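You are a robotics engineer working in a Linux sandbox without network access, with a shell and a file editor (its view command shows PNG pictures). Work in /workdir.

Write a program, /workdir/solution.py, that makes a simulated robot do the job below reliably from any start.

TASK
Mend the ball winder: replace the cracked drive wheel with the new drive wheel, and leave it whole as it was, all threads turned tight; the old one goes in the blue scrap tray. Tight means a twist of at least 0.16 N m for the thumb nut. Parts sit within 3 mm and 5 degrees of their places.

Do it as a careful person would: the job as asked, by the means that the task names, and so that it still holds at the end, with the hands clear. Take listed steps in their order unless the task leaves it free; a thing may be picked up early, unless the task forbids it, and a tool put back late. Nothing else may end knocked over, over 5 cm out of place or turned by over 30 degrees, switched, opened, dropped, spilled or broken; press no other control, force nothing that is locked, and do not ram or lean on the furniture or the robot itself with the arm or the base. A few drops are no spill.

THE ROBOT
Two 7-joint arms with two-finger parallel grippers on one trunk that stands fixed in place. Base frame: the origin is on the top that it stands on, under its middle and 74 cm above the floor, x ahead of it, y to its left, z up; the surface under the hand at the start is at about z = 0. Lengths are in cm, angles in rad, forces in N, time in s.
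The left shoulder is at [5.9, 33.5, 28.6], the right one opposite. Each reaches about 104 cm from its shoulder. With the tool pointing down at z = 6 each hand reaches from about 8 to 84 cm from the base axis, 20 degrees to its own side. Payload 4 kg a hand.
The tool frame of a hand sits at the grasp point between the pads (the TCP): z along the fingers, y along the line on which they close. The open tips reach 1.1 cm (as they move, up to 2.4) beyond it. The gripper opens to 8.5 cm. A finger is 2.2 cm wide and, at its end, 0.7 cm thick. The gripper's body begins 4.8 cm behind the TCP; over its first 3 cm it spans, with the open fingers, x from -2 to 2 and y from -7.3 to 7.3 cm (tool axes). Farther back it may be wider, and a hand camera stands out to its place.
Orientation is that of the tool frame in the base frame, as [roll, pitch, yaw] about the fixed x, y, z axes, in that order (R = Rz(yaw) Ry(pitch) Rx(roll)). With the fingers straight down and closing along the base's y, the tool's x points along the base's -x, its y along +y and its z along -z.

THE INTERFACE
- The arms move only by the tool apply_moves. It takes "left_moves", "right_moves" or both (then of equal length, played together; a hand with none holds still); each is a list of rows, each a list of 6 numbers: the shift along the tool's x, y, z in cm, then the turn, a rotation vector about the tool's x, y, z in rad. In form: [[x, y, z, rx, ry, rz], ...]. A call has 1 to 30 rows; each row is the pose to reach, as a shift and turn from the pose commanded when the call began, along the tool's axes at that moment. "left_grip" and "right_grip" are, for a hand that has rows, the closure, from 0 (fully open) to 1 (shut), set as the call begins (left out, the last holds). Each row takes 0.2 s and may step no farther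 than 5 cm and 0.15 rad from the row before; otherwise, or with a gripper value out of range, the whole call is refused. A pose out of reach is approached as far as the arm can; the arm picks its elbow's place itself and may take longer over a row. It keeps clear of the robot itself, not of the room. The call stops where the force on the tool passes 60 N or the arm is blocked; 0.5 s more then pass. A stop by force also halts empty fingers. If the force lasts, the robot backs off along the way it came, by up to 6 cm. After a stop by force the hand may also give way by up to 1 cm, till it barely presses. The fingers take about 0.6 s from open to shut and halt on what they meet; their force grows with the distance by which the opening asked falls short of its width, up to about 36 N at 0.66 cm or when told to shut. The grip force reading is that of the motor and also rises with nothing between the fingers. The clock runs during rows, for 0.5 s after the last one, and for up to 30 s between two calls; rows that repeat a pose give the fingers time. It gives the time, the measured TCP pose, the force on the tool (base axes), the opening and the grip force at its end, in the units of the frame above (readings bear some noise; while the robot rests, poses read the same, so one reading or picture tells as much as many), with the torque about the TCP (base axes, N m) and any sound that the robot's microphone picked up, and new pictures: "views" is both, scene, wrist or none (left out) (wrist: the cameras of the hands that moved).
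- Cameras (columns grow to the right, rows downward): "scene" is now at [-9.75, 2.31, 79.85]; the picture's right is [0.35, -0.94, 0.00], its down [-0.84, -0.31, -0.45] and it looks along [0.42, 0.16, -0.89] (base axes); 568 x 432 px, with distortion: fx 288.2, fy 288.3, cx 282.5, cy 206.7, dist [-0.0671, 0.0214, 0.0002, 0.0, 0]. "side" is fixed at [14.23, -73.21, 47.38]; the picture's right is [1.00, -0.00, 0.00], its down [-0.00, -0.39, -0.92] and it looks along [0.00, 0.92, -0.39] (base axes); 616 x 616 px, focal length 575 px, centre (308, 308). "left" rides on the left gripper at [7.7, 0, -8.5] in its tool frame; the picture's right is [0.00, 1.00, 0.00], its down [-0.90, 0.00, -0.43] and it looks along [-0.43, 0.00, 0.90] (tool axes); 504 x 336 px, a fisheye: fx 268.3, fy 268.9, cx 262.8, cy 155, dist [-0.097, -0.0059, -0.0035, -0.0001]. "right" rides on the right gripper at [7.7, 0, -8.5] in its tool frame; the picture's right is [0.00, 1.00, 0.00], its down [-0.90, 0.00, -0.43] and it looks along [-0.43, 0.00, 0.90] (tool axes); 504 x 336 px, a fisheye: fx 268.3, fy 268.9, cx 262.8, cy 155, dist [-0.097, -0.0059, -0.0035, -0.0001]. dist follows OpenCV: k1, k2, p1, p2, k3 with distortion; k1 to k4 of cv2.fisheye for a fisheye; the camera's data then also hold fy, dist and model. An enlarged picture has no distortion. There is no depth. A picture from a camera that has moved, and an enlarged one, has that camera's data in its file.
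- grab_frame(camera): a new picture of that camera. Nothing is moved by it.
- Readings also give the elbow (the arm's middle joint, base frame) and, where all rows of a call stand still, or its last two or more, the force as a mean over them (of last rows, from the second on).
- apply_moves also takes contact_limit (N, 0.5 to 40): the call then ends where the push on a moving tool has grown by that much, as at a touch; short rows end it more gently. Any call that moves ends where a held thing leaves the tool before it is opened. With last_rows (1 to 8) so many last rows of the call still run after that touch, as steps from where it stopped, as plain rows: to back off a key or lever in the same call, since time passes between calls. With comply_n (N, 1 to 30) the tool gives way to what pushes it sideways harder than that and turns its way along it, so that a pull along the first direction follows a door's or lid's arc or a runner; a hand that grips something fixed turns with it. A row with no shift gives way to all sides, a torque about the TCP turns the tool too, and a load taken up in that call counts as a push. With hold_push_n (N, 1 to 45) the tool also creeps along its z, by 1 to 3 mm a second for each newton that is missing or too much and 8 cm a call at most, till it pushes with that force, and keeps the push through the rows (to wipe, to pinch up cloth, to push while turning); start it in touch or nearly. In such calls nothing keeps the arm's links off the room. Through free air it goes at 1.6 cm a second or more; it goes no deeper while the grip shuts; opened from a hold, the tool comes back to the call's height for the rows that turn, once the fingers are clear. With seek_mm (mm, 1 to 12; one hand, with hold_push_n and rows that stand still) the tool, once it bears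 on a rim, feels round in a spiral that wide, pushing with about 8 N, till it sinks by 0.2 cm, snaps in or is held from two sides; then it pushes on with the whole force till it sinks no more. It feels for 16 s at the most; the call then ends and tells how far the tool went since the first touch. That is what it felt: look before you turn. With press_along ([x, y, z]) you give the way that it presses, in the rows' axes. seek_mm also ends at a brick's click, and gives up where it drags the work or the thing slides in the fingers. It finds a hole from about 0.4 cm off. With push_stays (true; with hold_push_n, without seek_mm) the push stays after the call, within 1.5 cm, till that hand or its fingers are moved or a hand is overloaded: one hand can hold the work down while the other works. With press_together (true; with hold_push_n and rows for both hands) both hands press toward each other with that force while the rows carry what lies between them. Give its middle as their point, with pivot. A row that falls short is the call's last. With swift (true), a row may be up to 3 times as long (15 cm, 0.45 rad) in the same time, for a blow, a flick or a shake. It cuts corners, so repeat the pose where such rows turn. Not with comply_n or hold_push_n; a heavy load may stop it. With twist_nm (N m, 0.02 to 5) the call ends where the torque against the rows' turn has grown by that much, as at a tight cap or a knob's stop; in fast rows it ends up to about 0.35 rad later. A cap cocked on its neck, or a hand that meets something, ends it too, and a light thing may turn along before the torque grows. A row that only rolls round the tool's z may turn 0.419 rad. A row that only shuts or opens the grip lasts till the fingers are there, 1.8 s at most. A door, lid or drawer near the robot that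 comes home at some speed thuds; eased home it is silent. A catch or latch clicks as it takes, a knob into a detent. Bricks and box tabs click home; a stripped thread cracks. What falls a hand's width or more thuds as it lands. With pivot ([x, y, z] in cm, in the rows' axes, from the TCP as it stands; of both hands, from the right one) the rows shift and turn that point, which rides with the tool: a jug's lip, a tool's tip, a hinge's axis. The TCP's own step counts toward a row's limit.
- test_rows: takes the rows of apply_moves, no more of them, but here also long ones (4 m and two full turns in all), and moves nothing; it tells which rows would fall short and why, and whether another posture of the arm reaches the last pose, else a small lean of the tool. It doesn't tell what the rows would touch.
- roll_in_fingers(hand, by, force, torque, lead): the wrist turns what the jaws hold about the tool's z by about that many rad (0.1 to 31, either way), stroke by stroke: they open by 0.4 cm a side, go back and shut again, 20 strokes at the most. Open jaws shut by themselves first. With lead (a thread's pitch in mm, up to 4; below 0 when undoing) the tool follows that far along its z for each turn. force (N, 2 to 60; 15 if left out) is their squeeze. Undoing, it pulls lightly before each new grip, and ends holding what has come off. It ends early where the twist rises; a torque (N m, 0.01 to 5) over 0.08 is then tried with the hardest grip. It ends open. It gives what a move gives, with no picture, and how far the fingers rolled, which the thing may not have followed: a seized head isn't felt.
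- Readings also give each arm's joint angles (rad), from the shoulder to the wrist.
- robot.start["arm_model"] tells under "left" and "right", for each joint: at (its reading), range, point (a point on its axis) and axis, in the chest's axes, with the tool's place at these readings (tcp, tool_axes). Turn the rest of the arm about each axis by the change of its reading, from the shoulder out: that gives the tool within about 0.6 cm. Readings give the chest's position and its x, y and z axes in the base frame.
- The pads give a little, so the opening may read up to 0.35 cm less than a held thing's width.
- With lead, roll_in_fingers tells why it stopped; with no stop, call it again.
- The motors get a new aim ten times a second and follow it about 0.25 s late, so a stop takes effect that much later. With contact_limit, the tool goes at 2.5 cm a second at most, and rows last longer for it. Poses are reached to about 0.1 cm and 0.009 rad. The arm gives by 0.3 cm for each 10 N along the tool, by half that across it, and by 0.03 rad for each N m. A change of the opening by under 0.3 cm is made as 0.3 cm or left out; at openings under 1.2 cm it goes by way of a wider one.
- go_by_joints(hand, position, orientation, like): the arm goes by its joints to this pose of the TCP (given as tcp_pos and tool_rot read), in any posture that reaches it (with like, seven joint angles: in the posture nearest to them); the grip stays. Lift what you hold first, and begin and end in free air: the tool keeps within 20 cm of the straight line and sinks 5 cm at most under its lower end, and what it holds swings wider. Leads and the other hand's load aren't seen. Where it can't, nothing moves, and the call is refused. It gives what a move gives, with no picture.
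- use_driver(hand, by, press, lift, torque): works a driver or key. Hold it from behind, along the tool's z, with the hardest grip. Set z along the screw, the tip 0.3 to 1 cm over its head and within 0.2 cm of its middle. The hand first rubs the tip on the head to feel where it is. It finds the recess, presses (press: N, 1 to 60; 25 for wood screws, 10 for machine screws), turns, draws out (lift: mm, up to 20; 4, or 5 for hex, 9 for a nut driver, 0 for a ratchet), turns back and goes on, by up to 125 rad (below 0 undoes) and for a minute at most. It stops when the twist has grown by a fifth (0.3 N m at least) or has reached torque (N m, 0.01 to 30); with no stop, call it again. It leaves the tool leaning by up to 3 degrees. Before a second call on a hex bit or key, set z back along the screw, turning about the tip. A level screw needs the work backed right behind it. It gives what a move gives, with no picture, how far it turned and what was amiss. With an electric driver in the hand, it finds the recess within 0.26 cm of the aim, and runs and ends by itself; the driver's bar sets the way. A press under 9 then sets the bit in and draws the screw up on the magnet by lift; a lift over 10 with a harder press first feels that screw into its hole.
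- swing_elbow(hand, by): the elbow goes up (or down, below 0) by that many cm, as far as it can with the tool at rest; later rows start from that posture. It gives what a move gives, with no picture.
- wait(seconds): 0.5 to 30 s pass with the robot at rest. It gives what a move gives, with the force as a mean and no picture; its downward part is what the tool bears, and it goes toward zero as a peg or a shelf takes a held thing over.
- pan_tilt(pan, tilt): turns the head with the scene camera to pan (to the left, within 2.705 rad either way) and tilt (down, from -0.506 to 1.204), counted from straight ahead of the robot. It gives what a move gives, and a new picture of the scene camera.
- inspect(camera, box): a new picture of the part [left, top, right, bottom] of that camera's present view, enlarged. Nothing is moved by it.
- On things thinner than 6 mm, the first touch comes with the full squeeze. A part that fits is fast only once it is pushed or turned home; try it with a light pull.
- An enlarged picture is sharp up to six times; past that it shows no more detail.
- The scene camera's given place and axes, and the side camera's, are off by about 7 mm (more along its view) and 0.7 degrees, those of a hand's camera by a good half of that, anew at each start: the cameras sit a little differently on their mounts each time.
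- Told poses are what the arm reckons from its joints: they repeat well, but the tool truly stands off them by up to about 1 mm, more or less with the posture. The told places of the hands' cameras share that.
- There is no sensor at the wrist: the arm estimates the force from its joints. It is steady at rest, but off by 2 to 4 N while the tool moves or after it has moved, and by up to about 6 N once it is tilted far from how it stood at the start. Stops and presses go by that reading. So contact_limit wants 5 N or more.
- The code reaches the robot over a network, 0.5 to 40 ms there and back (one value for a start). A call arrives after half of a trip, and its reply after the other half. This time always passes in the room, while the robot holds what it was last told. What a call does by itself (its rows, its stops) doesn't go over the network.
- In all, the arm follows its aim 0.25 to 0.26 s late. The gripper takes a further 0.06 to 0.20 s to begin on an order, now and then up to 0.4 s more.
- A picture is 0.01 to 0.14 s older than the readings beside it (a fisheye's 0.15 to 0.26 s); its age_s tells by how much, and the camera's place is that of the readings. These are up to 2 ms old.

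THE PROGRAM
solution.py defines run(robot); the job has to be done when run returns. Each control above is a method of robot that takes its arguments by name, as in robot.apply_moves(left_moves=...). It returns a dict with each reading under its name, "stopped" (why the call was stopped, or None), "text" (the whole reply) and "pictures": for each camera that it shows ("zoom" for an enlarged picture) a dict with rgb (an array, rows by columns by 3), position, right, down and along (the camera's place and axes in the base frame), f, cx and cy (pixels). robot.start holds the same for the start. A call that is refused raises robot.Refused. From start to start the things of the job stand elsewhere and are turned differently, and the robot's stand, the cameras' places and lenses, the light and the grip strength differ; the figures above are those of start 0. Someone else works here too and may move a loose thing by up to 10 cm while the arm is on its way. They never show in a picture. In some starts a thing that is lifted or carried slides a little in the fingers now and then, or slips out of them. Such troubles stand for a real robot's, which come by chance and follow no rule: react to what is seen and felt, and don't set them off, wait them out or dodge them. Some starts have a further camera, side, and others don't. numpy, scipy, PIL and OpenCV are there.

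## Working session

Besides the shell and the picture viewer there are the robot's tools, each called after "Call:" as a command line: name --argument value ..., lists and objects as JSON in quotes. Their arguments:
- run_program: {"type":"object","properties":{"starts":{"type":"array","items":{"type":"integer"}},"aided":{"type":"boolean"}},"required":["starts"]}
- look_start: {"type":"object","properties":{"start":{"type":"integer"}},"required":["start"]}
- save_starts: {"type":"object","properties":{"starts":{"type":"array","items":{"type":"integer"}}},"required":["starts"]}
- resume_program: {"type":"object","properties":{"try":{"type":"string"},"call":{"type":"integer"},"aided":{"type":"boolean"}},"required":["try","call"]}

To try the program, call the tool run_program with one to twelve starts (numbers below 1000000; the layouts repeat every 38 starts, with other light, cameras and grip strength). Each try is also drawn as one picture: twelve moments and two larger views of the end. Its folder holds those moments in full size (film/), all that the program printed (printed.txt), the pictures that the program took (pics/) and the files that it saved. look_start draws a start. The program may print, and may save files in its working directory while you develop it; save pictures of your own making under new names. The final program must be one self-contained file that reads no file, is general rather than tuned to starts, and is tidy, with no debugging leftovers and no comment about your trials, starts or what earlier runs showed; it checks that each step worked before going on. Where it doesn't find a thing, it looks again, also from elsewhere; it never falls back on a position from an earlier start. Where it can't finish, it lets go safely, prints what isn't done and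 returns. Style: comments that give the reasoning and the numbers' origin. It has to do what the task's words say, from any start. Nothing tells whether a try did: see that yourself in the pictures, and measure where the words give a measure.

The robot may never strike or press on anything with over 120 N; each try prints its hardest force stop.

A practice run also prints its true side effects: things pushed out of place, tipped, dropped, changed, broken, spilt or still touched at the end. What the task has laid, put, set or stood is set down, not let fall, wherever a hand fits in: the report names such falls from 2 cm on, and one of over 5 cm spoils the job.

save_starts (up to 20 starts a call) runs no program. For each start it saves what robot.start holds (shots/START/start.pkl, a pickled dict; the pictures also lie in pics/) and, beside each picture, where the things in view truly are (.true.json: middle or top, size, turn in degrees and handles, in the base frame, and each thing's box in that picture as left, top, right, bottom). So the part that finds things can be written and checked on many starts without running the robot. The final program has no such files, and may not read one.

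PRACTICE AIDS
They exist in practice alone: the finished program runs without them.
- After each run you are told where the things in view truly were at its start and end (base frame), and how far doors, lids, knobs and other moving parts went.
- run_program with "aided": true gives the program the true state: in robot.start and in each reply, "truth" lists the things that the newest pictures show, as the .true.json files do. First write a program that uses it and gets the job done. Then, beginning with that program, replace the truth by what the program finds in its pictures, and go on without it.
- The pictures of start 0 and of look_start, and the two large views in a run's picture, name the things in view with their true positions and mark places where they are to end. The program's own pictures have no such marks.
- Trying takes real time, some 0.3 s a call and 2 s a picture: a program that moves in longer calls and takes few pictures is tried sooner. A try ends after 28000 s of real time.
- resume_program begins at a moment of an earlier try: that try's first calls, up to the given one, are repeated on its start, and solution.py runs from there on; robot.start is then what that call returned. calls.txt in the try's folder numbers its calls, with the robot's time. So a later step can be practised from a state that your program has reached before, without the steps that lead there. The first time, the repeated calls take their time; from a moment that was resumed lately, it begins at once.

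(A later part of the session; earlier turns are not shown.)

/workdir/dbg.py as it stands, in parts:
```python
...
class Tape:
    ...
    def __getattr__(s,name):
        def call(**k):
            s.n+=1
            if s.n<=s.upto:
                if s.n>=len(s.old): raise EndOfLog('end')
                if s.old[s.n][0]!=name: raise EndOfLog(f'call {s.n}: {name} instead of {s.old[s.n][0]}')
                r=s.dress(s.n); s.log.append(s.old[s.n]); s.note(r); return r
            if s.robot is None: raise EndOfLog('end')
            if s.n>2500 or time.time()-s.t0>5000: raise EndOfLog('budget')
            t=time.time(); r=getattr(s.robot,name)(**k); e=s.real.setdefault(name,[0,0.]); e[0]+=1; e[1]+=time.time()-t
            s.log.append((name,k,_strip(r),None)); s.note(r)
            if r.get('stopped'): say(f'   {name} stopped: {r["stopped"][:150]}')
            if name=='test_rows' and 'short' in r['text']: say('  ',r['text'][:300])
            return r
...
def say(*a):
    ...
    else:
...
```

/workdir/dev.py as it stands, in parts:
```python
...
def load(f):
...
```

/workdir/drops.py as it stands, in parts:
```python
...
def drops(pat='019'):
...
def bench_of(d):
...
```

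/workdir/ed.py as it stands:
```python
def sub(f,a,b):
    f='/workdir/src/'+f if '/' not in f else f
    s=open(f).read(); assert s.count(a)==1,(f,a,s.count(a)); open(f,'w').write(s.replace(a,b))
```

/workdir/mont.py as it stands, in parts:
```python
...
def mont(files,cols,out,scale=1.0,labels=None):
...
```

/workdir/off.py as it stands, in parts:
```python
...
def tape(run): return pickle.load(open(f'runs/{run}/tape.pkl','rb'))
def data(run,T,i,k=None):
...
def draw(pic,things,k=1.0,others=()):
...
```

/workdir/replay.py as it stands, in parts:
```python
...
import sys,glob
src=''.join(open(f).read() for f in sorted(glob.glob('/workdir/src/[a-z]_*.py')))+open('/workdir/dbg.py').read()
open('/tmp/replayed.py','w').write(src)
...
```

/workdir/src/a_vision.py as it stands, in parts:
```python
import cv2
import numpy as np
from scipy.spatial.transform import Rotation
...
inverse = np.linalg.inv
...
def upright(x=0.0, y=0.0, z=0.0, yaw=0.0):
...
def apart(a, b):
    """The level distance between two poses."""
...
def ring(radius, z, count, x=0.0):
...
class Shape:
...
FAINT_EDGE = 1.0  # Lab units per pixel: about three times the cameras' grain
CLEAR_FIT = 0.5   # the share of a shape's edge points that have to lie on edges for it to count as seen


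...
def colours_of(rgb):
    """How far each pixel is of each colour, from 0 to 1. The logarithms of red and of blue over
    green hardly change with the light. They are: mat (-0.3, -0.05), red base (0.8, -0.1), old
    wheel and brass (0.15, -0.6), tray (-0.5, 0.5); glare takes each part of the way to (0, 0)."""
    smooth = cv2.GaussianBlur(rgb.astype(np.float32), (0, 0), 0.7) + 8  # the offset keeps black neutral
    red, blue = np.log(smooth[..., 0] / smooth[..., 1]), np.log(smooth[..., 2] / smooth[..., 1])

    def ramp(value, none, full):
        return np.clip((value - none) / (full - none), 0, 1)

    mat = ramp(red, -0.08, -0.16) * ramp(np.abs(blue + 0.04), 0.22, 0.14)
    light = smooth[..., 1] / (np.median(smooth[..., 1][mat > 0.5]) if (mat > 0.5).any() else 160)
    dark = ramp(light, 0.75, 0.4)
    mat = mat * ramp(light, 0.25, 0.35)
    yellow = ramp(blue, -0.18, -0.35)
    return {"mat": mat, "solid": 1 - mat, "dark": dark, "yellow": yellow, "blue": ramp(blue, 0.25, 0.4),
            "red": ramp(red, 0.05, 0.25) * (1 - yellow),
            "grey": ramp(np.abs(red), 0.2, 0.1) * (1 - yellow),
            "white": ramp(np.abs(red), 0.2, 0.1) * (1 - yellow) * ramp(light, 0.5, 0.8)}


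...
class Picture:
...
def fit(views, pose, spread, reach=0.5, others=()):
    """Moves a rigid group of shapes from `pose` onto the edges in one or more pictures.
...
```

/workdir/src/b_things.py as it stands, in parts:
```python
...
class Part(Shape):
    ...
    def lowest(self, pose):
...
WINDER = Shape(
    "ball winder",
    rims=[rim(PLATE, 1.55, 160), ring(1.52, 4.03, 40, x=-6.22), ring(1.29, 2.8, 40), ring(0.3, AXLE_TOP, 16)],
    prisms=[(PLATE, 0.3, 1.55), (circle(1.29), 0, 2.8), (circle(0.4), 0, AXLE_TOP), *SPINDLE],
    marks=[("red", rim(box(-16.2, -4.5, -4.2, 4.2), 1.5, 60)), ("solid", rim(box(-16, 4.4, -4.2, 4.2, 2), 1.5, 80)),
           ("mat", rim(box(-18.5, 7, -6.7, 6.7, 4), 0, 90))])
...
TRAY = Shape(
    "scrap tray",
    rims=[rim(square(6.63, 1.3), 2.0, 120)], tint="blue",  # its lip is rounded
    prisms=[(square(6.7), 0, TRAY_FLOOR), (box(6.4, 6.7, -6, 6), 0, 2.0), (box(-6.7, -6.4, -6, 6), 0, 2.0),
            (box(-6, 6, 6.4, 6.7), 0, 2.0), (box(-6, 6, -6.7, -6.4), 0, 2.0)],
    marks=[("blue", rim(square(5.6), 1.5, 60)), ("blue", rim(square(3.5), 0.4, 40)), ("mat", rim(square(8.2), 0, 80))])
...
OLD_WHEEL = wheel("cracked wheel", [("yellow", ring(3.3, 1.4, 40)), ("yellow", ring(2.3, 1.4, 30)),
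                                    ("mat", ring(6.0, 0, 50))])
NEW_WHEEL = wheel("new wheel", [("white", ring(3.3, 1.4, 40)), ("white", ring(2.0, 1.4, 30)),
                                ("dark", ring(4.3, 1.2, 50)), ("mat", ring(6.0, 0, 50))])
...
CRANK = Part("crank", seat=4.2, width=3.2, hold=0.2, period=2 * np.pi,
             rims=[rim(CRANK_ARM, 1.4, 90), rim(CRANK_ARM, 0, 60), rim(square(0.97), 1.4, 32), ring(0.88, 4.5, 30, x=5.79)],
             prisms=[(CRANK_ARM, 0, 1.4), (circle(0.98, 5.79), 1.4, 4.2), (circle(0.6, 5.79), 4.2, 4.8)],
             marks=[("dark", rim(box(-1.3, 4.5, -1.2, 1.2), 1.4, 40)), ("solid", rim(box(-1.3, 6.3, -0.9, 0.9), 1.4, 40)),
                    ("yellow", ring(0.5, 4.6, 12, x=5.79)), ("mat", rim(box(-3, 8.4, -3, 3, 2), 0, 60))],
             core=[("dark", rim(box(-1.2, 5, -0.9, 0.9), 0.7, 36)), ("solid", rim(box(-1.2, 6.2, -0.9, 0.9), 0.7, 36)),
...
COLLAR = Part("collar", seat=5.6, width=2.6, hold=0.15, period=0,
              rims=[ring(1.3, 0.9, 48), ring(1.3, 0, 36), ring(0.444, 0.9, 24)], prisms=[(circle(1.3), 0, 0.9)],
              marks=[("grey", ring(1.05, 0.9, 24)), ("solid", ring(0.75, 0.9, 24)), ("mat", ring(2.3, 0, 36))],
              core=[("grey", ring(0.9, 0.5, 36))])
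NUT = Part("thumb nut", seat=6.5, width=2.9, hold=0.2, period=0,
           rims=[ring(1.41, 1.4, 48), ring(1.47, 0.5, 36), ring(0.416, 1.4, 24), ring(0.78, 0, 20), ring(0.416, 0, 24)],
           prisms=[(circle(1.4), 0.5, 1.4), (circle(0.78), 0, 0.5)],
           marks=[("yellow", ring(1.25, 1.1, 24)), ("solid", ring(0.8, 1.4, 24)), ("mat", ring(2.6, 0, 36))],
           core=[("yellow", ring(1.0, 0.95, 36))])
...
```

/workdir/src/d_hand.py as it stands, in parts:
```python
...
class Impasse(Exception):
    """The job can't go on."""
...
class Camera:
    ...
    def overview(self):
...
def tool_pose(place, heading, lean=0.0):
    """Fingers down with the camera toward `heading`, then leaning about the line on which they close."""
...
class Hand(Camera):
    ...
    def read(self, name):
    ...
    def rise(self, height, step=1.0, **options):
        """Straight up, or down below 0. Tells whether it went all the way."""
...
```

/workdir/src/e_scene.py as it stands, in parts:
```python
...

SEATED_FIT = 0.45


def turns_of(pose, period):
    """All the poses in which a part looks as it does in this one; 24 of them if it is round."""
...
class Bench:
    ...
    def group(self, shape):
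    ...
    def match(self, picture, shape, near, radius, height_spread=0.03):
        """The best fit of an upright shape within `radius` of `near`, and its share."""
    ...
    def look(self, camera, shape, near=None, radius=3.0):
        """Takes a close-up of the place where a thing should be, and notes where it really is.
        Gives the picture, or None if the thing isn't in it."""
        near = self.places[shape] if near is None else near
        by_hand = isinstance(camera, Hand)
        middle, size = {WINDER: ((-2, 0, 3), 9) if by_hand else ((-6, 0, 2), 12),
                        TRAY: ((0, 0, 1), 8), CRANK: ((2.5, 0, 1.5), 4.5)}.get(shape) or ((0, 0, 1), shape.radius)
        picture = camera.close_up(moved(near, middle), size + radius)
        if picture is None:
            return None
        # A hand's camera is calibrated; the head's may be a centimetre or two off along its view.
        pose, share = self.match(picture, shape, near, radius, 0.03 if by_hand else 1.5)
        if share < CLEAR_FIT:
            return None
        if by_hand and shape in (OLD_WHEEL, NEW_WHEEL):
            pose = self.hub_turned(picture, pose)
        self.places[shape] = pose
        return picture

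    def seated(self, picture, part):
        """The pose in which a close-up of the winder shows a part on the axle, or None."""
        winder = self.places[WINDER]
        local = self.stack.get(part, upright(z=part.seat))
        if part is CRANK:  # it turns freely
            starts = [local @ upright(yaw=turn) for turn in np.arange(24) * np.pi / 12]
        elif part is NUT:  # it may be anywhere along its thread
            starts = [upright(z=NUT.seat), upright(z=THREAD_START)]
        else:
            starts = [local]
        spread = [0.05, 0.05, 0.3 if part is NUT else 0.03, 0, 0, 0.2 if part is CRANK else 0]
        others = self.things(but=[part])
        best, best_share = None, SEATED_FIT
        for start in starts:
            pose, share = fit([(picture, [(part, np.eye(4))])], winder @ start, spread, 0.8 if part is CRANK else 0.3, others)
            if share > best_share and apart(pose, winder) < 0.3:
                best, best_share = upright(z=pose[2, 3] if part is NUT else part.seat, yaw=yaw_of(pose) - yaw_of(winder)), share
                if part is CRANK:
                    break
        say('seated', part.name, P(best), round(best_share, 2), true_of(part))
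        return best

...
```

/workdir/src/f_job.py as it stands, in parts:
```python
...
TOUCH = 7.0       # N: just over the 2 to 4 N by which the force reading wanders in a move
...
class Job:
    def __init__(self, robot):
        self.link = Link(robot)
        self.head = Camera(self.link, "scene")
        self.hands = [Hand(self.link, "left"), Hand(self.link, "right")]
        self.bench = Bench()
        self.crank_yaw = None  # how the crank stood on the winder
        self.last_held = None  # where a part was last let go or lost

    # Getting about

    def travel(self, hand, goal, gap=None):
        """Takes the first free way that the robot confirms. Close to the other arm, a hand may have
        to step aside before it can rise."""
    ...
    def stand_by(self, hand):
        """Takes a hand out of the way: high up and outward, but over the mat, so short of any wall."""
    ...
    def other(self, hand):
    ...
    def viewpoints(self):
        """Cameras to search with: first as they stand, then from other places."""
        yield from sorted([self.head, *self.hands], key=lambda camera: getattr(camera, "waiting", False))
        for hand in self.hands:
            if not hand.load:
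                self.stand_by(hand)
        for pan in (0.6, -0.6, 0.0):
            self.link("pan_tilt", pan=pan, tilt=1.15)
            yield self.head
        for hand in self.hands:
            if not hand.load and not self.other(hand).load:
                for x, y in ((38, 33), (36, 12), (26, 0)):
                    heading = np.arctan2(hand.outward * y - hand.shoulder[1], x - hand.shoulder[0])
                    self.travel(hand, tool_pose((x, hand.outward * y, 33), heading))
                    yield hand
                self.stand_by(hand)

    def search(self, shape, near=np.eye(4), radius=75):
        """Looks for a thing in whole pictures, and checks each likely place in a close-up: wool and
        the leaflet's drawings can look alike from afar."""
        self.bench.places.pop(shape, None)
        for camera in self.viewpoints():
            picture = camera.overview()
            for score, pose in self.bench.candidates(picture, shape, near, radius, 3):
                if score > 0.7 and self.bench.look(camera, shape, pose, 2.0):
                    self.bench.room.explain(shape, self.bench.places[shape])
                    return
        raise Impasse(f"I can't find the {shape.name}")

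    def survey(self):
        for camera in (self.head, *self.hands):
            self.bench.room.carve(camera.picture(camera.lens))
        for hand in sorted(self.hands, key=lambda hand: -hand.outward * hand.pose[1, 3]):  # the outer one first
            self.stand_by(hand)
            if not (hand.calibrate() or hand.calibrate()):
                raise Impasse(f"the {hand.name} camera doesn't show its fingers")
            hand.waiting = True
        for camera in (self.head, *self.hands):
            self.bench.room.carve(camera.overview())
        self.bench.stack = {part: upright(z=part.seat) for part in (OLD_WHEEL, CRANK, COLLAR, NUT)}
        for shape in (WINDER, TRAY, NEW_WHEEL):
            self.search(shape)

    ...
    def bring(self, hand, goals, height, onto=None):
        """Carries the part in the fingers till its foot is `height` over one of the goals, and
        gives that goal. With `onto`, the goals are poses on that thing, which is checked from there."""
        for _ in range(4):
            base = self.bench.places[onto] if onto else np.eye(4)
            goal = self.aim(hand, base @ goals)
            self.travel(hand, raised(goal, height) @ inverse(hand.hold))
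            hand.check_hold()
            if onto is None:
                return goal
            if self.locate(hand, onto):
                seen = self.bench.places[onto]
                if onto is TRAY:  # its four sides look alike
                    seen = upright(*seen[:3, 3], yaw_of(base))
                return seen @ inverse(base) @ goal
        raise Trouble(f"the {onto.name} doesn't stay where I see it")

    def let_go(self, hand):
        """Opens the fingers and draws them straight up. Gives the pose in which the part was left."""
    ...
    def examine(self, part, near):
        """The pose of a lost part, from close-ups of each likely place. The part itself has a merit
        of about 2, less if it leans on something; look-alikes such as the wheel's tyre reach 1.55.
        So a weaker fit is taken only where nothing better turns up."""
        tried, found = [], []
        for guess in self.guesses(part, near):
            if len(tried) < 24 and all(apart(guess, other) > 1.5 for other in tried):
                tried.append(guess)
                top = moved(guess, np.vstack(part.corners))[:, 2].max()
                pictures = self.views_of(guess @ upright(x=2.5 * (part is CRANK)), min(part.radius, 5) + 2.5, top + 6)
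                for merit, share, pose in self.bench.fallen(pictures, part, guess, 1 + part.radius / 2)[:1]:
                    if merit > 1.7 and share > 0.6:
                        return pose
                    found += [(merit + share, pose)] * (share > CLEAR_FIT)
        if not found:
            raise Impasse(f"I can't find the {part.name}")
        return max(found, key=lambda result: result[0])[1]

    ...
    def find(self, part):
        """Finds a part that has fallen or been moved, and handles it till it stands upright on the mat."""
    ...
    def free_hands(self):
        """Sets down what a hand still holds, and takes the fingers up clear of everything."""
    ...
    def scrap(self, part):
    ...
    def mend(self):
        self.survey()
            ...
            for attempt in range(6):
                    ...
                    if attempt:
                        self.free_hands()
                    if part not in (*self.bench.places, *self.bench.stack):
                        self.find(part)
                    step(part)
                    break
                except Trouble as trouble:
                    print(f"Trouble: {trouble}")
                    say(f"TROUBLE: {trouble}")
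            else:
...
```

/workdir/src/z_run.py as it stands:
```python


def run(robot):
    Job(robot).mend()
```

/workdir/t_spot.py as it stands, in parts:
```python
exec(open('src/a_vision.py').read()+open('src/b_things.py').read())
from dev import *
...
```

```bash
cd /workdir && python3 - <<'EOF'
import glob,re,numpy as np,pickle
R={}
for f in sorted(glob.glob('runs/01[789]_start*/looks.pkl')+glob.glob('runs/02*_start*/looks.pkl')):
    for L in pickle.load(open(f,'rb')):
        hand=L['args'][1]<1 if len(L['args'])>1 else True
        k=(L['shape'],'hand' if hand else 'head','far' if L['eye'][2,3]>35 else 'near',len(L['blinds']))
        R.setdefault(k,[]).append((L['result'][1],f.split('/')[1],L['n']))
for k,v in sorted(R.items()):
    v.sort(); print(k,len(v),np.percentile([x[0] for x in v],[0,5,25,50]).round(2),[(round(a,2),b,c) for a,b,c in v[:3]])
import subprocess
for key in ('seated crank','seated thumb','seated collar','seated new','HOLD thumb','HOLD collar','HOLD crank ','HOLD new','HOLD cracked'):
    v=[]
    for f in glob.glob('runs/01[789]_start*/log.txt')+glob.glob('runs/02*_start*/log.txt'):
        for l in open(f):
            if key in l:
                m=re.search(r'(?:\)|None) (\d\.\d+)',l); v.append((float(m.group(1)),f.split('/')[1],l.split()[0]))
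    v.sort(); print(key,len(v),np.percentile([x[0] for x in v],[0,5,25,50]).round(2) if v else '',v[:3])
EOF
```

```text
('ball winder', 'hand', 'far', 1) 5 [0.15 0.21 0.46 0.51] [(0.15, '020_start16', 24), (0.46, '020_start16', 22), (0.51, '019_start47', 23)]
('ball winder', 'hand', 'near', 1) 144 [0.18 0.63 0.7  0.75] [(0.18, '018_start4', 30), (0.56, '019_start41', 119), (0.57, '020_start43', 222)]
('ball winder', 'hand', 'near', 2) 30 [0.55 0.61 0.71 0.75] [(0.55, '020_start17', 402), (0.6, '020_start40', 571), (0.61, '018_start11', 279)]
('ball winder', 'head', 'far', 0) 31 [0.25 0.32 0.67 0.7 ] [(0.25, '019_start47', 20), (0.28, '019_start54', 20), (0.35, '020_start16', 20)]
('collar', 'hand', 'near', 1) 22 [0.85 0.87 0.9  0.92] [(0.85, '019_start46', 126), (0.87, '020_start14', 118), (0.87, '020_start40', 558)]
('cracked wheel', 'hand', 'near', 1) 11 [0.94 0.95 0.97 0.99] [(0.94, '020_start40', 354), (0.96, '020_start40', 359), (0.97, '020_start17', 182)]
('crank', 'hand', 'near', 1) 21 [0.78 0.79 0.81 0.86] [(0.78, '018_start10', 214), (0.79, '020_start17', 288), (0.8, '019_start46', 182)]
('new wheel', 'hand', 'far', 1) 8 [0.73 0.74 0.78 0.93] [(0.73, '019_start48', 25), (0.76, '018_start10', 25), (0.78, '020_start17', 27)]
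('new wheel', 'hand', 'near', 1) 17 [0.94 0.94 0.98 0.99] [(0.94, '018_start11', 180), (0.95, '018_start8', 171), (0.96, '020_start40', 387)]
('new wheel', 'head', 'far', 0) 27 [0.09 0.28 0.83 0.94] [(0.09, '020_start40', 24), (0.27, '018_start9', 24), (0.3, '018_start14', 25)]
('scrap tray', 'hand', 'far', 1) 7 [0.2  0.21 0.32 0.41] [(0.2, '019_start55', 26), (0.23, '019_start55', 27), (0.4, '019_start55', 24)]
('scrap tray', 'hand', 'near', 2) 19 [0.18 0.21 0.32 0.44] [(0.18, '020_start43', 243), (0.21, '020_start15', 220), (0.21, '020_start15', 224)]
('scrap tray', 'head', 'far', 0) 36 [0.19 0.36 0.53 0.67] [(0.19, '020_start16', 38), (0.36, '019_start54', 24), (0.36, '020_start16', 29)]
('thumb nut', 'hand', 'near', 1) 27 [0.87 0.88 0.91 0.92] [(0.87, '020_start40', 585), (0.88, '018_start4', 97), (0.89, '018_start7', 266)]
seated crank 127 [0.45 0.56 0.62 0.69] [(0.45, '018_start4', '[31]'), (0.49, '019_start50', '[181]'), (0.53, '020_start17', '[310]')]
seated thumb 64 [0.58 0.62 0.72 0.78] [(0.58, '020_start18', '[34]'), (0.59, '018_start11', '[36]'), (0.61, '018_start4', '[31]')]
seated collar 7 [0.48 0.52 0.62 0.71] [(0.48, '018_start11', '[259]'), (0.61, '018_start13', '[262]'), (0.64, '020_start17', '[339]')]
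seated new 8 [0.86 0.88 0.92 0.94] [(0.86, '018_start10', '[209]'), (0.92, '018_start12', '[210]'), (0.92, '018_start8', '[200]')]
HOLD thumb 22 [0.96 0.96 0.97 0.98] [(0.96, '018_start11', '[278]'), (0.96, '020_start17', '[401]'), (0.97, '018_start10', '[285]')]
HOLD collar 17 [0.91 0.92 0.93 0.94] [(0.91, '020_start14', '[110]'), (0.92, '018_start10', '[111]'), (0.92, '018_start14', '[107]')]
HOLD crank  18 [0.77 0.79 0.82 0.88] [(0.77, '020_start17', '[301]'), (0.79, '020_start40', '[252]'), (0.8, '018_start11', '[222]')]
HOLD new 8 [0.9  0.9  0.95 0.96] [(0.9, '018_start11', '[194]'), (0.91, '020_start40', '[401]'), (0.96, '018_start12', '[201]')]
HOLD cracked 12 [0.84 0.86 0.92 0.94] [(0.84, '020_start43', '[237]'), (0.87, '020_start15', '[219]'), (0.91, '020_start40', '[373]')]
```

```bash
cd /workdir && grep -E "^\[(2[0-9]|3[0-9])\]" runs/018_start4/log.txt | cut -c1-170; cat > /tmp/t4.py <<'EOF'
exec(open('/workdir/drops.py').read())
ims=[];labs=[]
for a in sys.argv[1:]:
    run,n=a.split(':'); n=int(n); T=tape(run); L=[l for l in pickle.load(open(f'runs/{run}/looks.pkl','rb')) if l['n']==n][0]
    pic=Picture(data(run,T,n),L['eye'],[(Shape(prisms=pr),q) for pr,q in L['blinds']]); b=bench_of(L); w=L['result'][0]
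    ims.append(draw(pic,[(WINDER,w)]+[(p,w@q) for p,q in b.stack.items()],760/pic.lab.shape[0])); labs.append(a+' %.2f'%L['result'][1])
mont(ims,2,'v/a.png',1,labs)
EOF
python3 /tmp/t4.py 018_start4:30 020_start17:402 018_start11:259 019_start50:181
```

```text
[21] match ball winder (20.91 -4.13 0.00 | -141.2 tilt 0.0) share 0.74 col 0.80 moved 0.43 true (22.29 -3.95 6.9 | -141 0)
[23] match scrap tray (24.09 29.89 0.00 | 89.8 tilt 0.0) share 0.81 col 1.00 moved 0.14 true (25.20 30.00 0.4 | -90 )
[25] match new wheel (18.27 -27.08 0.00 | -1.1 tilt 0.0) share 0.95 col 1.00 moved 0.28 true (19.80 -26.90 1.4 | -101 0)
[25] ===== take_off thumb nut
[26] CHOSE right thumb nut lean 0.0 twist 0.11 -0.3 slack 9.0 14.8 (15.00 6.00 0.00 | -150.0 tilt 0.0)
[30] match ball winder (22.85 -4.15 0.00 | -136.5 tilt 0.0) share 0.18 col 0.76 moved 1.93 true (22.29 -3.95 6.9 | -141 0)
[31] match ball winder (22.35 -3.82 0.00 | -141.5 tilt 0.0) share 0.65 col 0.76 moved 1.48 true (22.29 -3.95 6.9 | -141 0)
[31] seated crank None 0.45  true (22.26 -3.83 6.6 | -141 0)
[31] seated thumb nut (0.00 0.00 6.67 | -0.0 tilt 0.0) 0.61  true (22.30 -3.90 7.2 | -141 0)
[32] CHOSE right thumb nut lean 0.0 twist -0.13 -0.3 slack 9.9 14.8 (15.00 6.00 0.00 | -135.0 tilt 0.0)
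[36] match ball winder (22.37 -3.79 0.00 | -141.5 tilt 0.0) share 0.69 col 0.83 moved 0.03 true (22.29 -3.95 6.9 | -141 0)
[36] seated crank (0.00 0.00 4.20 | 0.1 tilt 0.0) 0.78  true (22.26 -3.83 6.6 | -141 0)
[36] seated thumb nut (0.00 0.00 6.63 | -0.0 tilt 0.0) 0.8  true (22.30 -3.90 7.2 | -141 0)Traceback (most recent call last):
  File "/tmp/t4.py", line 5, in <module>
    pic=Picture(data(run,T,n),L['eye'],[(Shape(prisms=pr),q) for pr,q in L['blinds']]); b=bench_of(L); w=L['result'][0]
                ~~~~^^^^^^^^^
  File "<string>", line 8, in data
IndexError: list index out of range
```

View /workdir/v/a.png

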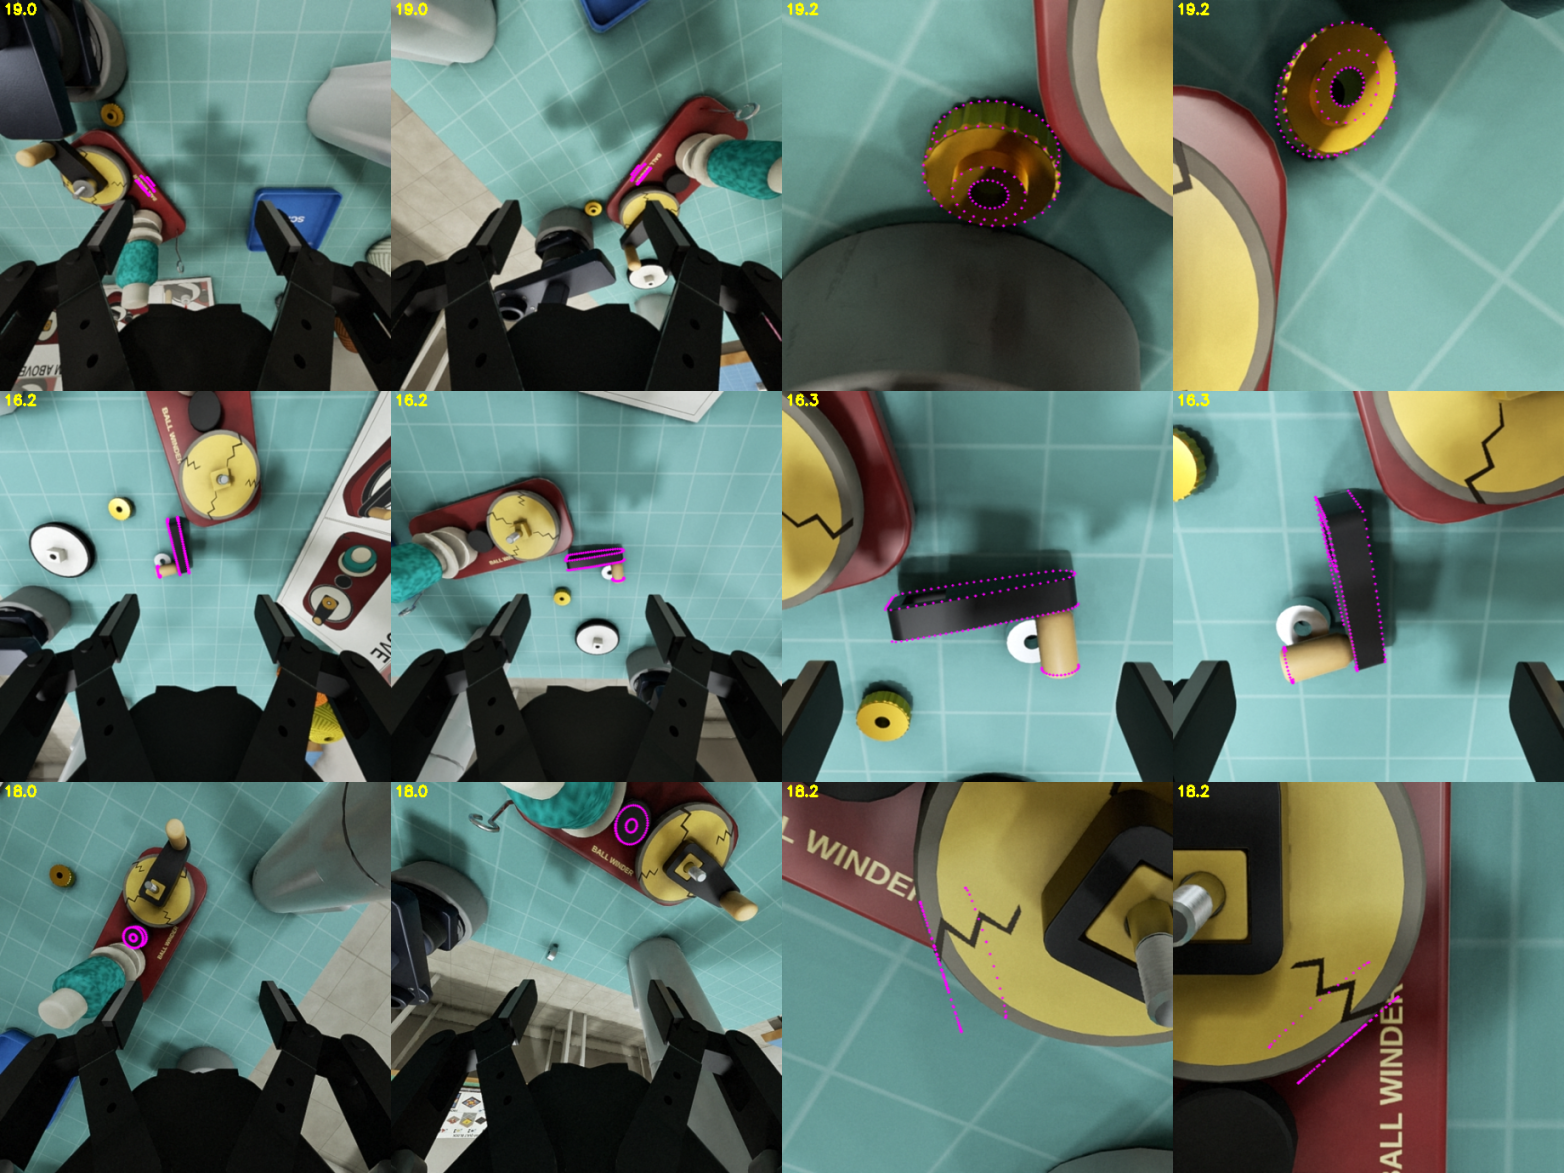

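```bash
cd /workdir && python3 - <<'EOF'
import pickle
for run,n in (('018_start4',30),('020_start17',402),('018_start11',259),('019_start50',181)):
    T=pickle.load(open(f'runs/{run}/tape.pkl','rb')); print(run,len(T),[(i,T[i][0],list(T[i][2]['pictures'])) for i in range(n-2,n+2)])
EOF
```

```text
018_start4 153 [(28, 'apply_moves', []), (29, 'wait', []), (30, 'inspect', ['zoom']), (31, 'inspect', ['zoom'])]
020_start17 490 [(400, 'inspect', ['zoom']), (401, 'inspect', ['zoom']), (402, 'apply_moves', []), (403, 'apply_moves', [])]
018_start11 369 [(257, 'apply_moves', []), (258, 'wait', []), (259, 'inspect', ['zoom']), (260, 'test_rows', [])]
019_start50 255 [(179, 'inspect', ['zoom']), (180, 'apply_moves', []), (181, 'apply_moves', []), (182, 'apply_moves', [])]
```

```bash
cd /workdir && grep -il "refus" runs/0[12]*/calls.txt | head; head -3 runs/020_start17/calls.txt; python3 - <<'EOF'
import pickle
T=pickle.load(open(f'runs/020_start17/tape.pkl','rb')); L=pickle.load(open('runs/020_start17/looks.pkl','rb'))
print([(l['n'],T[l['n']][0]) for l in L])
for i in range(360,380): print(i,T[i][0],T[i][2].get('time'),T[i][2]['text'][:80] if T[i][0]=='test_rows' else '')
EOF
grep -n "" runs/020_start17/log.txt | sed -n '/^.*\[35[0-9]\]/,/\[402\]/p' | cut -c1-200 | head -30
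```

```text
1 0.4 s test_rows
2 4.1 s apply_moves
3 7.6 s apply_moves
[(21, 'inspect'), (23, 'inspect'), (27, 'inspect'), (32, 'inspect'), (91, 'inspect'), (96, 'inspect'), (133, 'inspect'), (155, 'inspect'), (161, 'inspect'), (175, 'inspect'), (182, 'inspect'), (190, 'inspect'), (202, 'inspect'), (210, 'inspect'), (215, 'inspect'), (288, 'inspect'), (302, 'inspect'), (310, 'inspect'), (315, 'inspect'), (330, 'inspect'), (339, 'inspect'), (347, 'inspect'), (387, 'apply_moves'), (402, 'apply_moves'), (410, 'test_rows'), (415, 'apply_moves'), (487, 'test_rows')]
360 apply_moves 450.2 
361 apply_moves 451.8 
362 test_rows None every row is in reach
363 apply_moves 453.1 
364 wait 454.1 
365 inspect None 
366 test_rows None every row is in reach
367 apply_moves 458.0 
368 wait 459.0 
369 inspect None 
370 test_rows None every row is in reach
371 apply_moves 463.7 
372 wait 464.7 
373 inspect None 
374 test_rows None every row is in reach
375 apply_moves 467.8 
376 wait 468.8 
377 inspect None 
378 test_rows None every row is in reach
379 apply_moves 473.2 
115:[355] gap 2.91
116:[356] NOTE thumb nut (-0.00 -0.06 -0.00 | -0.0 -0.0 0.0) 0.9 (-0.00 0.13 -0.14 | 0.9 -0.0 0.0) 0.95
117:[359] DROP thumb nut (29.19 13.95 8.92 | 142.9 tilt 0.3) 6.8 from axle
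118:[360] TROUBLE: dropped thumb nut
119:[370] fallen thumb nut (2.01, '(29.51 13.75 0.23 | 0.4 tilt 8.1)', 0.51) (1.96, '(29.35 13.90 1.97 | 9.1 tilt 172.7)', 0.44)  true (29.40 13.90 0.7 | 65 0)
120:[378] fallen thumb nut (2.12, '(29.50 13.85 0.09 | -11.7 tilt 3.4)', 0.9) (1.64, '(29.43 13.89 1.47 | -11.1 tilt 162.6)', 0.56)  true (29.40 13.90 0.7 | 65 0)
121:[383] CHOSE left thumb nut lean 0.0 0.0 twist -1.09 0.09 slack 5.2 10.1 (27.41 7.40 7.30 | 45.1 tilt 0.0)
122:[387] match thumb nut (29.47 13.84 0.00 | -10.5 tilt 0.0) share 0.94 col 0.82 moved 0.03 true (29.40 13.90 0.7 | 65 0)
123:[395] gap 2.88
124:[396] NOTE thumb nut (0.00 -0.02 -0.00 | -0.0 0.0 -0.0) 0.5 (0.00 0.08 -0.10 | -1.7 0.0 0.0) 0.52
125:[401] HOLD thumb nut (-0.00 0.10 -0.07 | 2.5 -0.0 -0.0) 0.96 exp (27.46 7.46 10.37 | -74.9 tilt 0.4)  true (27.40 7.50 11.0 | 1 0)
126:[402] match ball winder (27.46 7.48 0.00 | -14.8 tilt 0.0) share 0.55 col 0.75 moved 0.09 true (27.40 7.50 6.9 | -15 0)
```

```bash
cd /workdir && python3 - <<'EOF'
from ed import sub
sub('/workdir/dbg.py',"            t=time.time(); r=getattr(s.robot,name)(**k); e=","""            t=time.time()
            try: r=getattr(s.robot,name)(**k)
            except s.Refused as e: s.n-=1; say('REFUSED',name,e); raise
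            e=""")
EOF
sed -i "s/run,n=a.split(':'); n=int(n);/run,n,o=a.split(':'); n=int(n); o=int(o);/; s/data(run,T,n)/data(run,T,n-o)/" /tmp/t4.py; python3 /tmp/t4.py 018_start4:30:0 020_start17:402:1 018_start11:259:0 019_start50:181:2
```

```text
(no output)
```

View /workdir/v/a.png

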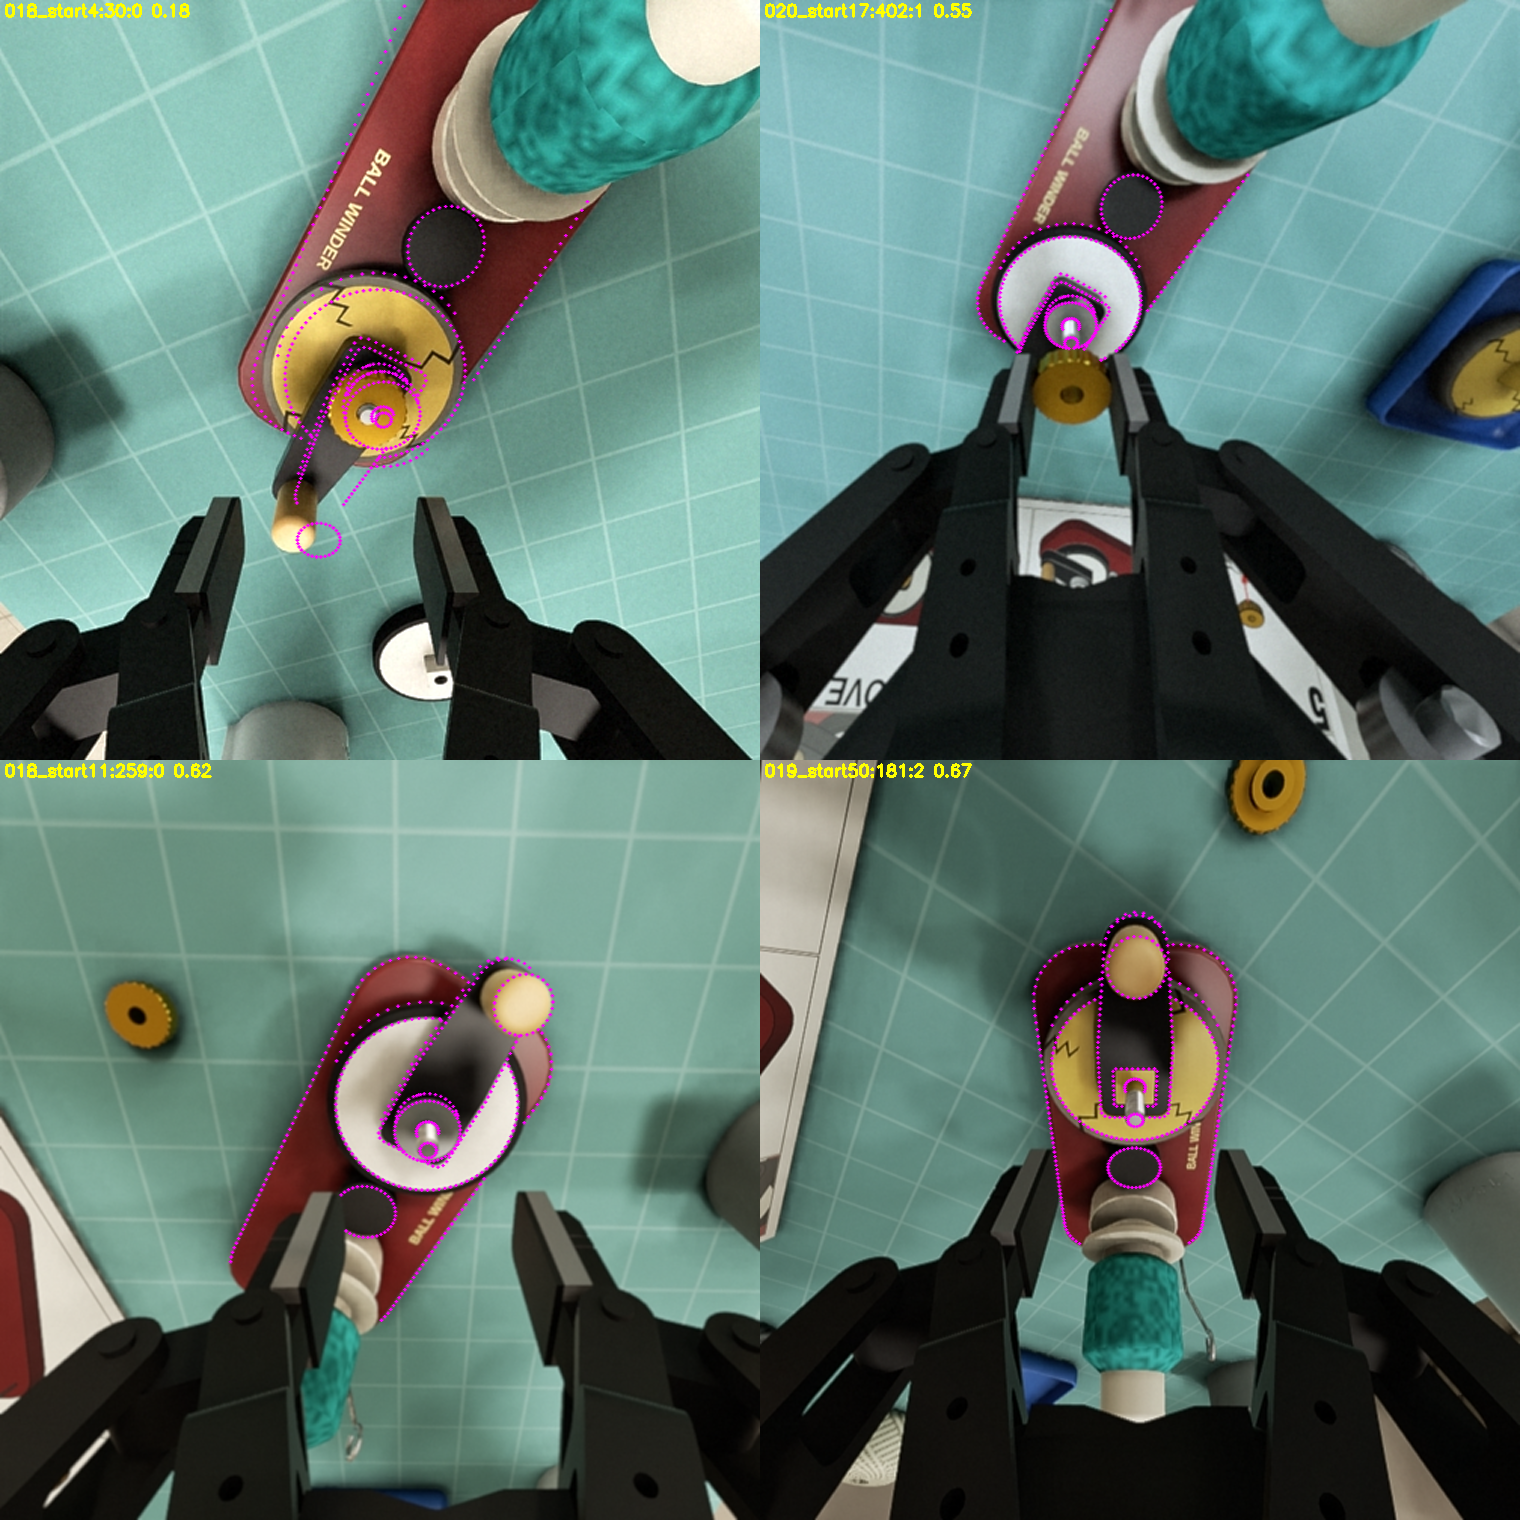

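```bash
cd /workdir && cat > t_seat.py <<'EOF'
exec(open('/workdir/drops.py').read())
from multiprocessing import Pool
def P(p): return ''
def true_of(p): return ''
LAST=[0]
def say(*a): LAST[0]=a[3]
SEATED_FIT=0.0
def one(f):
    run=f.split('/')[1]; T=tape(run); out=[]
    for L in pickle.load(open(f,'rb')):
        if L['shape']!='ball winder' or L['eye'][2,3]>35 or len(L['blinds'])!=1 or L['result'][1]<0.5 or T[L['n']][0]!='inspect': continue
        pic=Picture(data(run,T,L['n']),L['eye'],[(Shape(prisms=pr),q) for pr,q in L['blinds']]); b=bench_of(L); b.places[WINDER]=L['result'][0]
        have=list(b.stack); n=len(have)
        if 'start17' in run and L['n']>350: continue
        if n: b.seated(pic,have[-1]) if have[-1] is not CRANK else None; out.append((have[-1].name,1,LAST[0],run,L['n'])) if have[-1] is not CRANK else None
        if n<4 and n!=1:
            nxt=[NEW_WHEEL,CRANK,COLLAR,NUT][n]; b.stack[nxt]=upright(z=nxt.seat); b.seated(pic,nxt); out.append((nxt.name,0,LAST[0],run,L['n']))
    return out
if __name__=='__main__':
    cv2.setNumThreads(1)
    with Pool(2) as p: R=sum(p.map(one,sorted(glob.glob('runs/018_start*/looks.pkl')+glob.glob('runs/02*_start*/looks.pkl'))),[])
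    for k in sorted({r[:2] for r in R}):
        v=sorted(r[2:] for r in R if r[:2]==k); print(k,len(v),np.percentile([x[0] for x in v],[0,10,50,90,100]).round(2),v[0] if k[1] else v[-1])
EOF
python3 t_seat.py
cat > /tmp/t5.py <<'EOF'
exec(open('/workdir/drops.py').read())
for run,n in (('018_start4',30),('019_start47',20),('019_start54',20),('020_start16',20),('020_start16',22),('020_start16',24)):
    T=tape(run); L=[l for l in pickle.load(open(f'runs/{run}/looks.pkl','rb')) if l['n']==n][0]
    pic=Picture(data(run,T,n),L['eye'],[(Shape(prisms=pr),q) for pr,q in L['blinds']]); b=bench_of(L)
    pose,share=b.match(pic,WINDER,L['near'],*L['args']); p2,s2=b.match(pic,WINDER,pose,*L['args'])
    sh=[fit([(pic,b.group(WINDER))],pose@upright(x,y,0,a),[1,1,L['args'][1],0,0,.15],.8)[1] for x,y,a in [(0,0,0),(.6,0,0),(-.6,0,0),(0,.6,.07),(0,-.6,-.07)]]
    print(run,n,round(share,2),round(s2,2),np.round(sh,2))
EOF
python3 /tmp/t5.py
```

```text
('collar', 0) 22 [0.1  0.14 0.18 0.23 0.24] (0.24, '020_start16', 164)
('collar', 1) 22 [0.48 0.58 0.7  0.8  0.85] (0.48, '018_start11', 259)
('cracked wheel', 1) 12 [0.84 0.85 0.91 0.94 0.94] (0.84, '018_start7', 146)
('new wheel', 1) 8 [0.86 0.9  0.94 0.96 0.97] (0.86, '018_start10', 209)
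('thumb nut', 0) 22 [0.24 0.27 0.3  0.34 0.36] (0.36, '018_start7', 92)
('thumb nut', 1) 38 [0.58 0.69 0.76 0.83 0.87] (0.58, '020_start18', 34)
018_start4 30 0.18 0.74 [0.22 0.18 0.17 0.19 0.74]
019_start47 20 0.25 0.68 [0.68 0.25 0.25 0.23 0.68]
019_start54 20 0.28 0.59 [0.59 0.24 0.24 0.26 0.59]
020_start16 20 0.35 0.61 [0.61 0.61 0.33 0.27 0.23]
020_start16 22 0.46 0.45 [0.45 0.43 0.23 0.33 0.22]
020_start16 24 0.15 0.12 [0.12 0.11 0.11 0.13 0.12]
```

```bash
cd /workdir && python3 - <<'EOF'
from ed import sub
sub('a_vision.py','''CLEAR_FIT = 0.5   # the share of a shape's edge points that have to lie on edges for it to count as seen
''','''CLEAR_FIT = 0.42  # the share of a shape's points on edges: up to 0.35 by chance, from 0.5 where it is
''')
sub('e_scene.py','''SEATED_FIT = 0.45


''','')
sub('e_scene.py','best, best_share = None, SEATED_FIT','best, best_share = None, CLEAR_FIT')
sub('e_scene.py','''        pose, share = self.match(picture, shape, near, radius, 0.03 if by_hand else 1.5)
        if share < CLEAR_FIT:
''','''        height_spread = 0.03 if by_hand else 1.5
        pose, share = self.match(picture, shape, near, radius, height_spread)
        if share < 0.55:  # it may have caught on the wrong edges; from there the right ones are nearer
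            pose, share = max((pose, share), self.match(picture, shape, pose, 2.0, height_spread), key=lambda result: result[1])
        if share < CLEAR_FIT:
''')
sub('f_job.py','(share > CLEAR_FIT)\n        if not found','(share > 0.5)\n        if not found')
sub('f_job.py','''        self.bench.places.pop(shape, None)
        for camera in self.viewpoints():''','''        for camera in self.viewpoints():''')
sub('f_job.py','''        for hand in self.hands:
            if not hand.load and not self.other(hand).load:
                for x, y in ((38, 33), (36, 12), (26, 0)):
                    heading = np.arctan2(hand.outward * y - hand.shoulder[1], x - hand.shoulder[0])
                    self.travel(hand, tool_pose((x, hand.outward * y, 33), heading))
                    yield hand
                self.stand_by(hand)
''','''        self.free_hands()
        for hand in self.hands:
            self.stand_by(self.other(hand))
            for x, y in ((38, 33), (36, 12), (26, 0)):
                heading = np.arctan2(hand.outward * y - hand.shoulder[1], x - hand.shoulder[0])
                self.travel(hand, tool_pose((x, hand.outward * y, 33), heading))
                yield hand
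''')
sub('f_job.py','''                return seen @ inverse(base) @ goal
        raise Trouble''','''                return seen @ inverse(base) @ goal
            if not hand.load:  # it was set down for the search
                break
        raise Trouble''')
EOF
grep -n "def mend" -A 25 src/f_job.py | head -5
```

```text
560:    def mend(self):
561-        self.survey()
562-        for step, part in [(self.take_off, NUT), (self.take_off, COLLAR), (self.take_off, CRANK), (self.scrap, OLD_WHEEL),
563-                           (self.put_on, NEW_WHEEL), (self.put_on, CRANK), (self.put_on, COLLAR), (self.put_on, NUT),
564-                           (self.turn_back, CRANK), (self.tighten, NUT)]:
```

```bash
cd /workdir && python3 - <<'EOF'
from ed import sub
s=open('src/f_job.py').read()
a=s.index('    def mend(self):')
s=s[:a]+'''    def check(self, part):
        """Makes sure that the scrapped wheel still lies in the tray, as somebody may have moved it."""
        if apart(self.bench.places[part], self.bench.places[TRAY]) < 2.5:
            self.last_held = self.bench.places[part]
            for camera in self.viewpoints():
                camera.overview()
                if self.bench.look(camera, part, radius=2.5):
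                    return
            self.find(part)
        self.scrap(part)

    def attempt(self, step, thing):
        for again in range(6):
            try:
                if again:
                    self.free_hands()
                if step != self.survey and thing not in (*self.bench.places, *self.bench.stack):
                    self.find(thing)
                return step(thing)
            except Trouble as trouble:
                print(f"Trying again: {trouble}.")
                say(f"TROUBLE: {trouble}")
        raise Impasse("it went wrong six times")

    def mend(self):
        while self.steps:
            say('=====', self.steps[0][0].__name__, self.steps[0][1].name)
            self.attempt(*self.steps[0])
            del self.steps[0]

    def leave(self):
        """Leaves nothing in the fingers, and the hands clear. A part for which there is no way to
        a free place is set down on whatever lies under it."""
        with suppress(Trouble, Impasse):
            self.free_hands()
        for hand in self.hands:
            with suppress(Trouble, Impasse):
                if hand.load:
                    hand.rise(-hand.load.lowest(hand.held), 0.5, contact_limit=TOUCH)
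                    self.let_go(hand)
                self.stand_by(hand)
'''
open('src/f_job.py','w').write(s)
open('src/z_run.py','w').write('''

def run(robot):
    job = Job(robot)
    try:
        job.mend()
        print("The ball winder is mended.")
    except Exception as failure:  # whatever it is, the hands still have to let go
        say(traceback.format_exc())
        left = ", ".join(f"{step.__name__.replace('_', ' ')} the {thing.name}" for step, thing in job.steps)
        print(f"I had to stop: {failure}. Not done: {left}.")
    job.leave()
''')
sub('a_vision.py','import cv2\n','from contextlib import suppress\n\nimport cv2\n')
sub('f_job.py','''        self.last_held = None  # where a part was last let go or lost
''','''        self.last_held = None  # where a part was last let go or lost
        self.steps = [(self.survey, WINDER),  # what is still to do
                      (self.take_off, NUT), (self.take_off, COLLAR), (self.take_off, CRANK), (self.scrap, OLD_WHEEL),
                      (self.put_on, NEW_WHEEL), (self.put_on, CRANK), (self.put_on, COLLAR), (self.put_on, NUT),
                      (self.turn_back, CRANK), (self.tighten, NUT), (self.check, OLD_WHEEL)]
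''')
sub('f_job.py','''    def survey(self):
''','''    def survey(self, winder):
        """Maps the free space, calibrates the hands' cameras and finds the things of the job."""
''')
sub('f_job.py','for shape in (WINDER, TRAY, NEW_WHEEL):','for shape in (winder, TRAY, NEW_WHEEL):')
sub('f_job.py','''                self.travel(hand, tool_pose((x, hand.outward * y, 33), heading))
                yield hand
''','''                with suppress(Trouble):
                    self.travel(hand, tool_pose((x, hand.outward * y, 33), heading))
                yield hand
''')
sub('a_vision.py','''    yellow = ramp(blue, -0.18, -0.35)
    return {"mat": mat, "solid": 1 - mat, "dark": dark, "yellow": yellow, "blue": ramp(blue, 0.25, 0.4),
''','''    yellow, tray = ramp(blue, -0.18, -0.35), ramp(blue, 0.25, 0.4)
    return {"mat": mat, "solid": 1 - mat, "dark": dark, "yellow": yellow, "blue": tray, "mat or tray": np.maximum(mat, tray),
''')
sub('b_things.py','''                                    ("mat", ring(6.0, 0, 50))])''','''                                    ("mat or tray", ring(6.0, 0, 50))])''')
EOF
grep -n "def survey" -A 16 src/f_job.py
```

```text
135:    def survey(self, winder):
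136-        """Maps the free space, calibrates the hands' cameras and finds the things of the job."""
137-        for camera in (self.head, *self.hands):
138-            self.bench.room.carve(camera.picture(camera.lens))
139-        for hand in sorted(self.hands, key=lambda hand: -hand.outward * hand.pose[1, 3]):  # the outer one first
140-            self.stand_by(hand)
141-            if not (hand.calibrate() or hand.calibrate()):
142-                raise Impasse(f"the {hand.name} camera doesn't show its fingers")
143-            hand.waiting = True
144-        for camera in (self.head, *self.hands):
145-            self.bench.room.carve(camera.overview())
146-        self.bench.stack = {part: upright(z=part.seat) for part in (OLD_WHEEL, CRANK, COLLAR, NUT)}
147-        for shape in (winder, TRAY, NEW_WHEEL):
148-            self.search(shape)
149-
150-    def locate(self, hand, shape):
151-        """Checks from close by where a thing is. Gives the picture if it is still within 3 cm of
```

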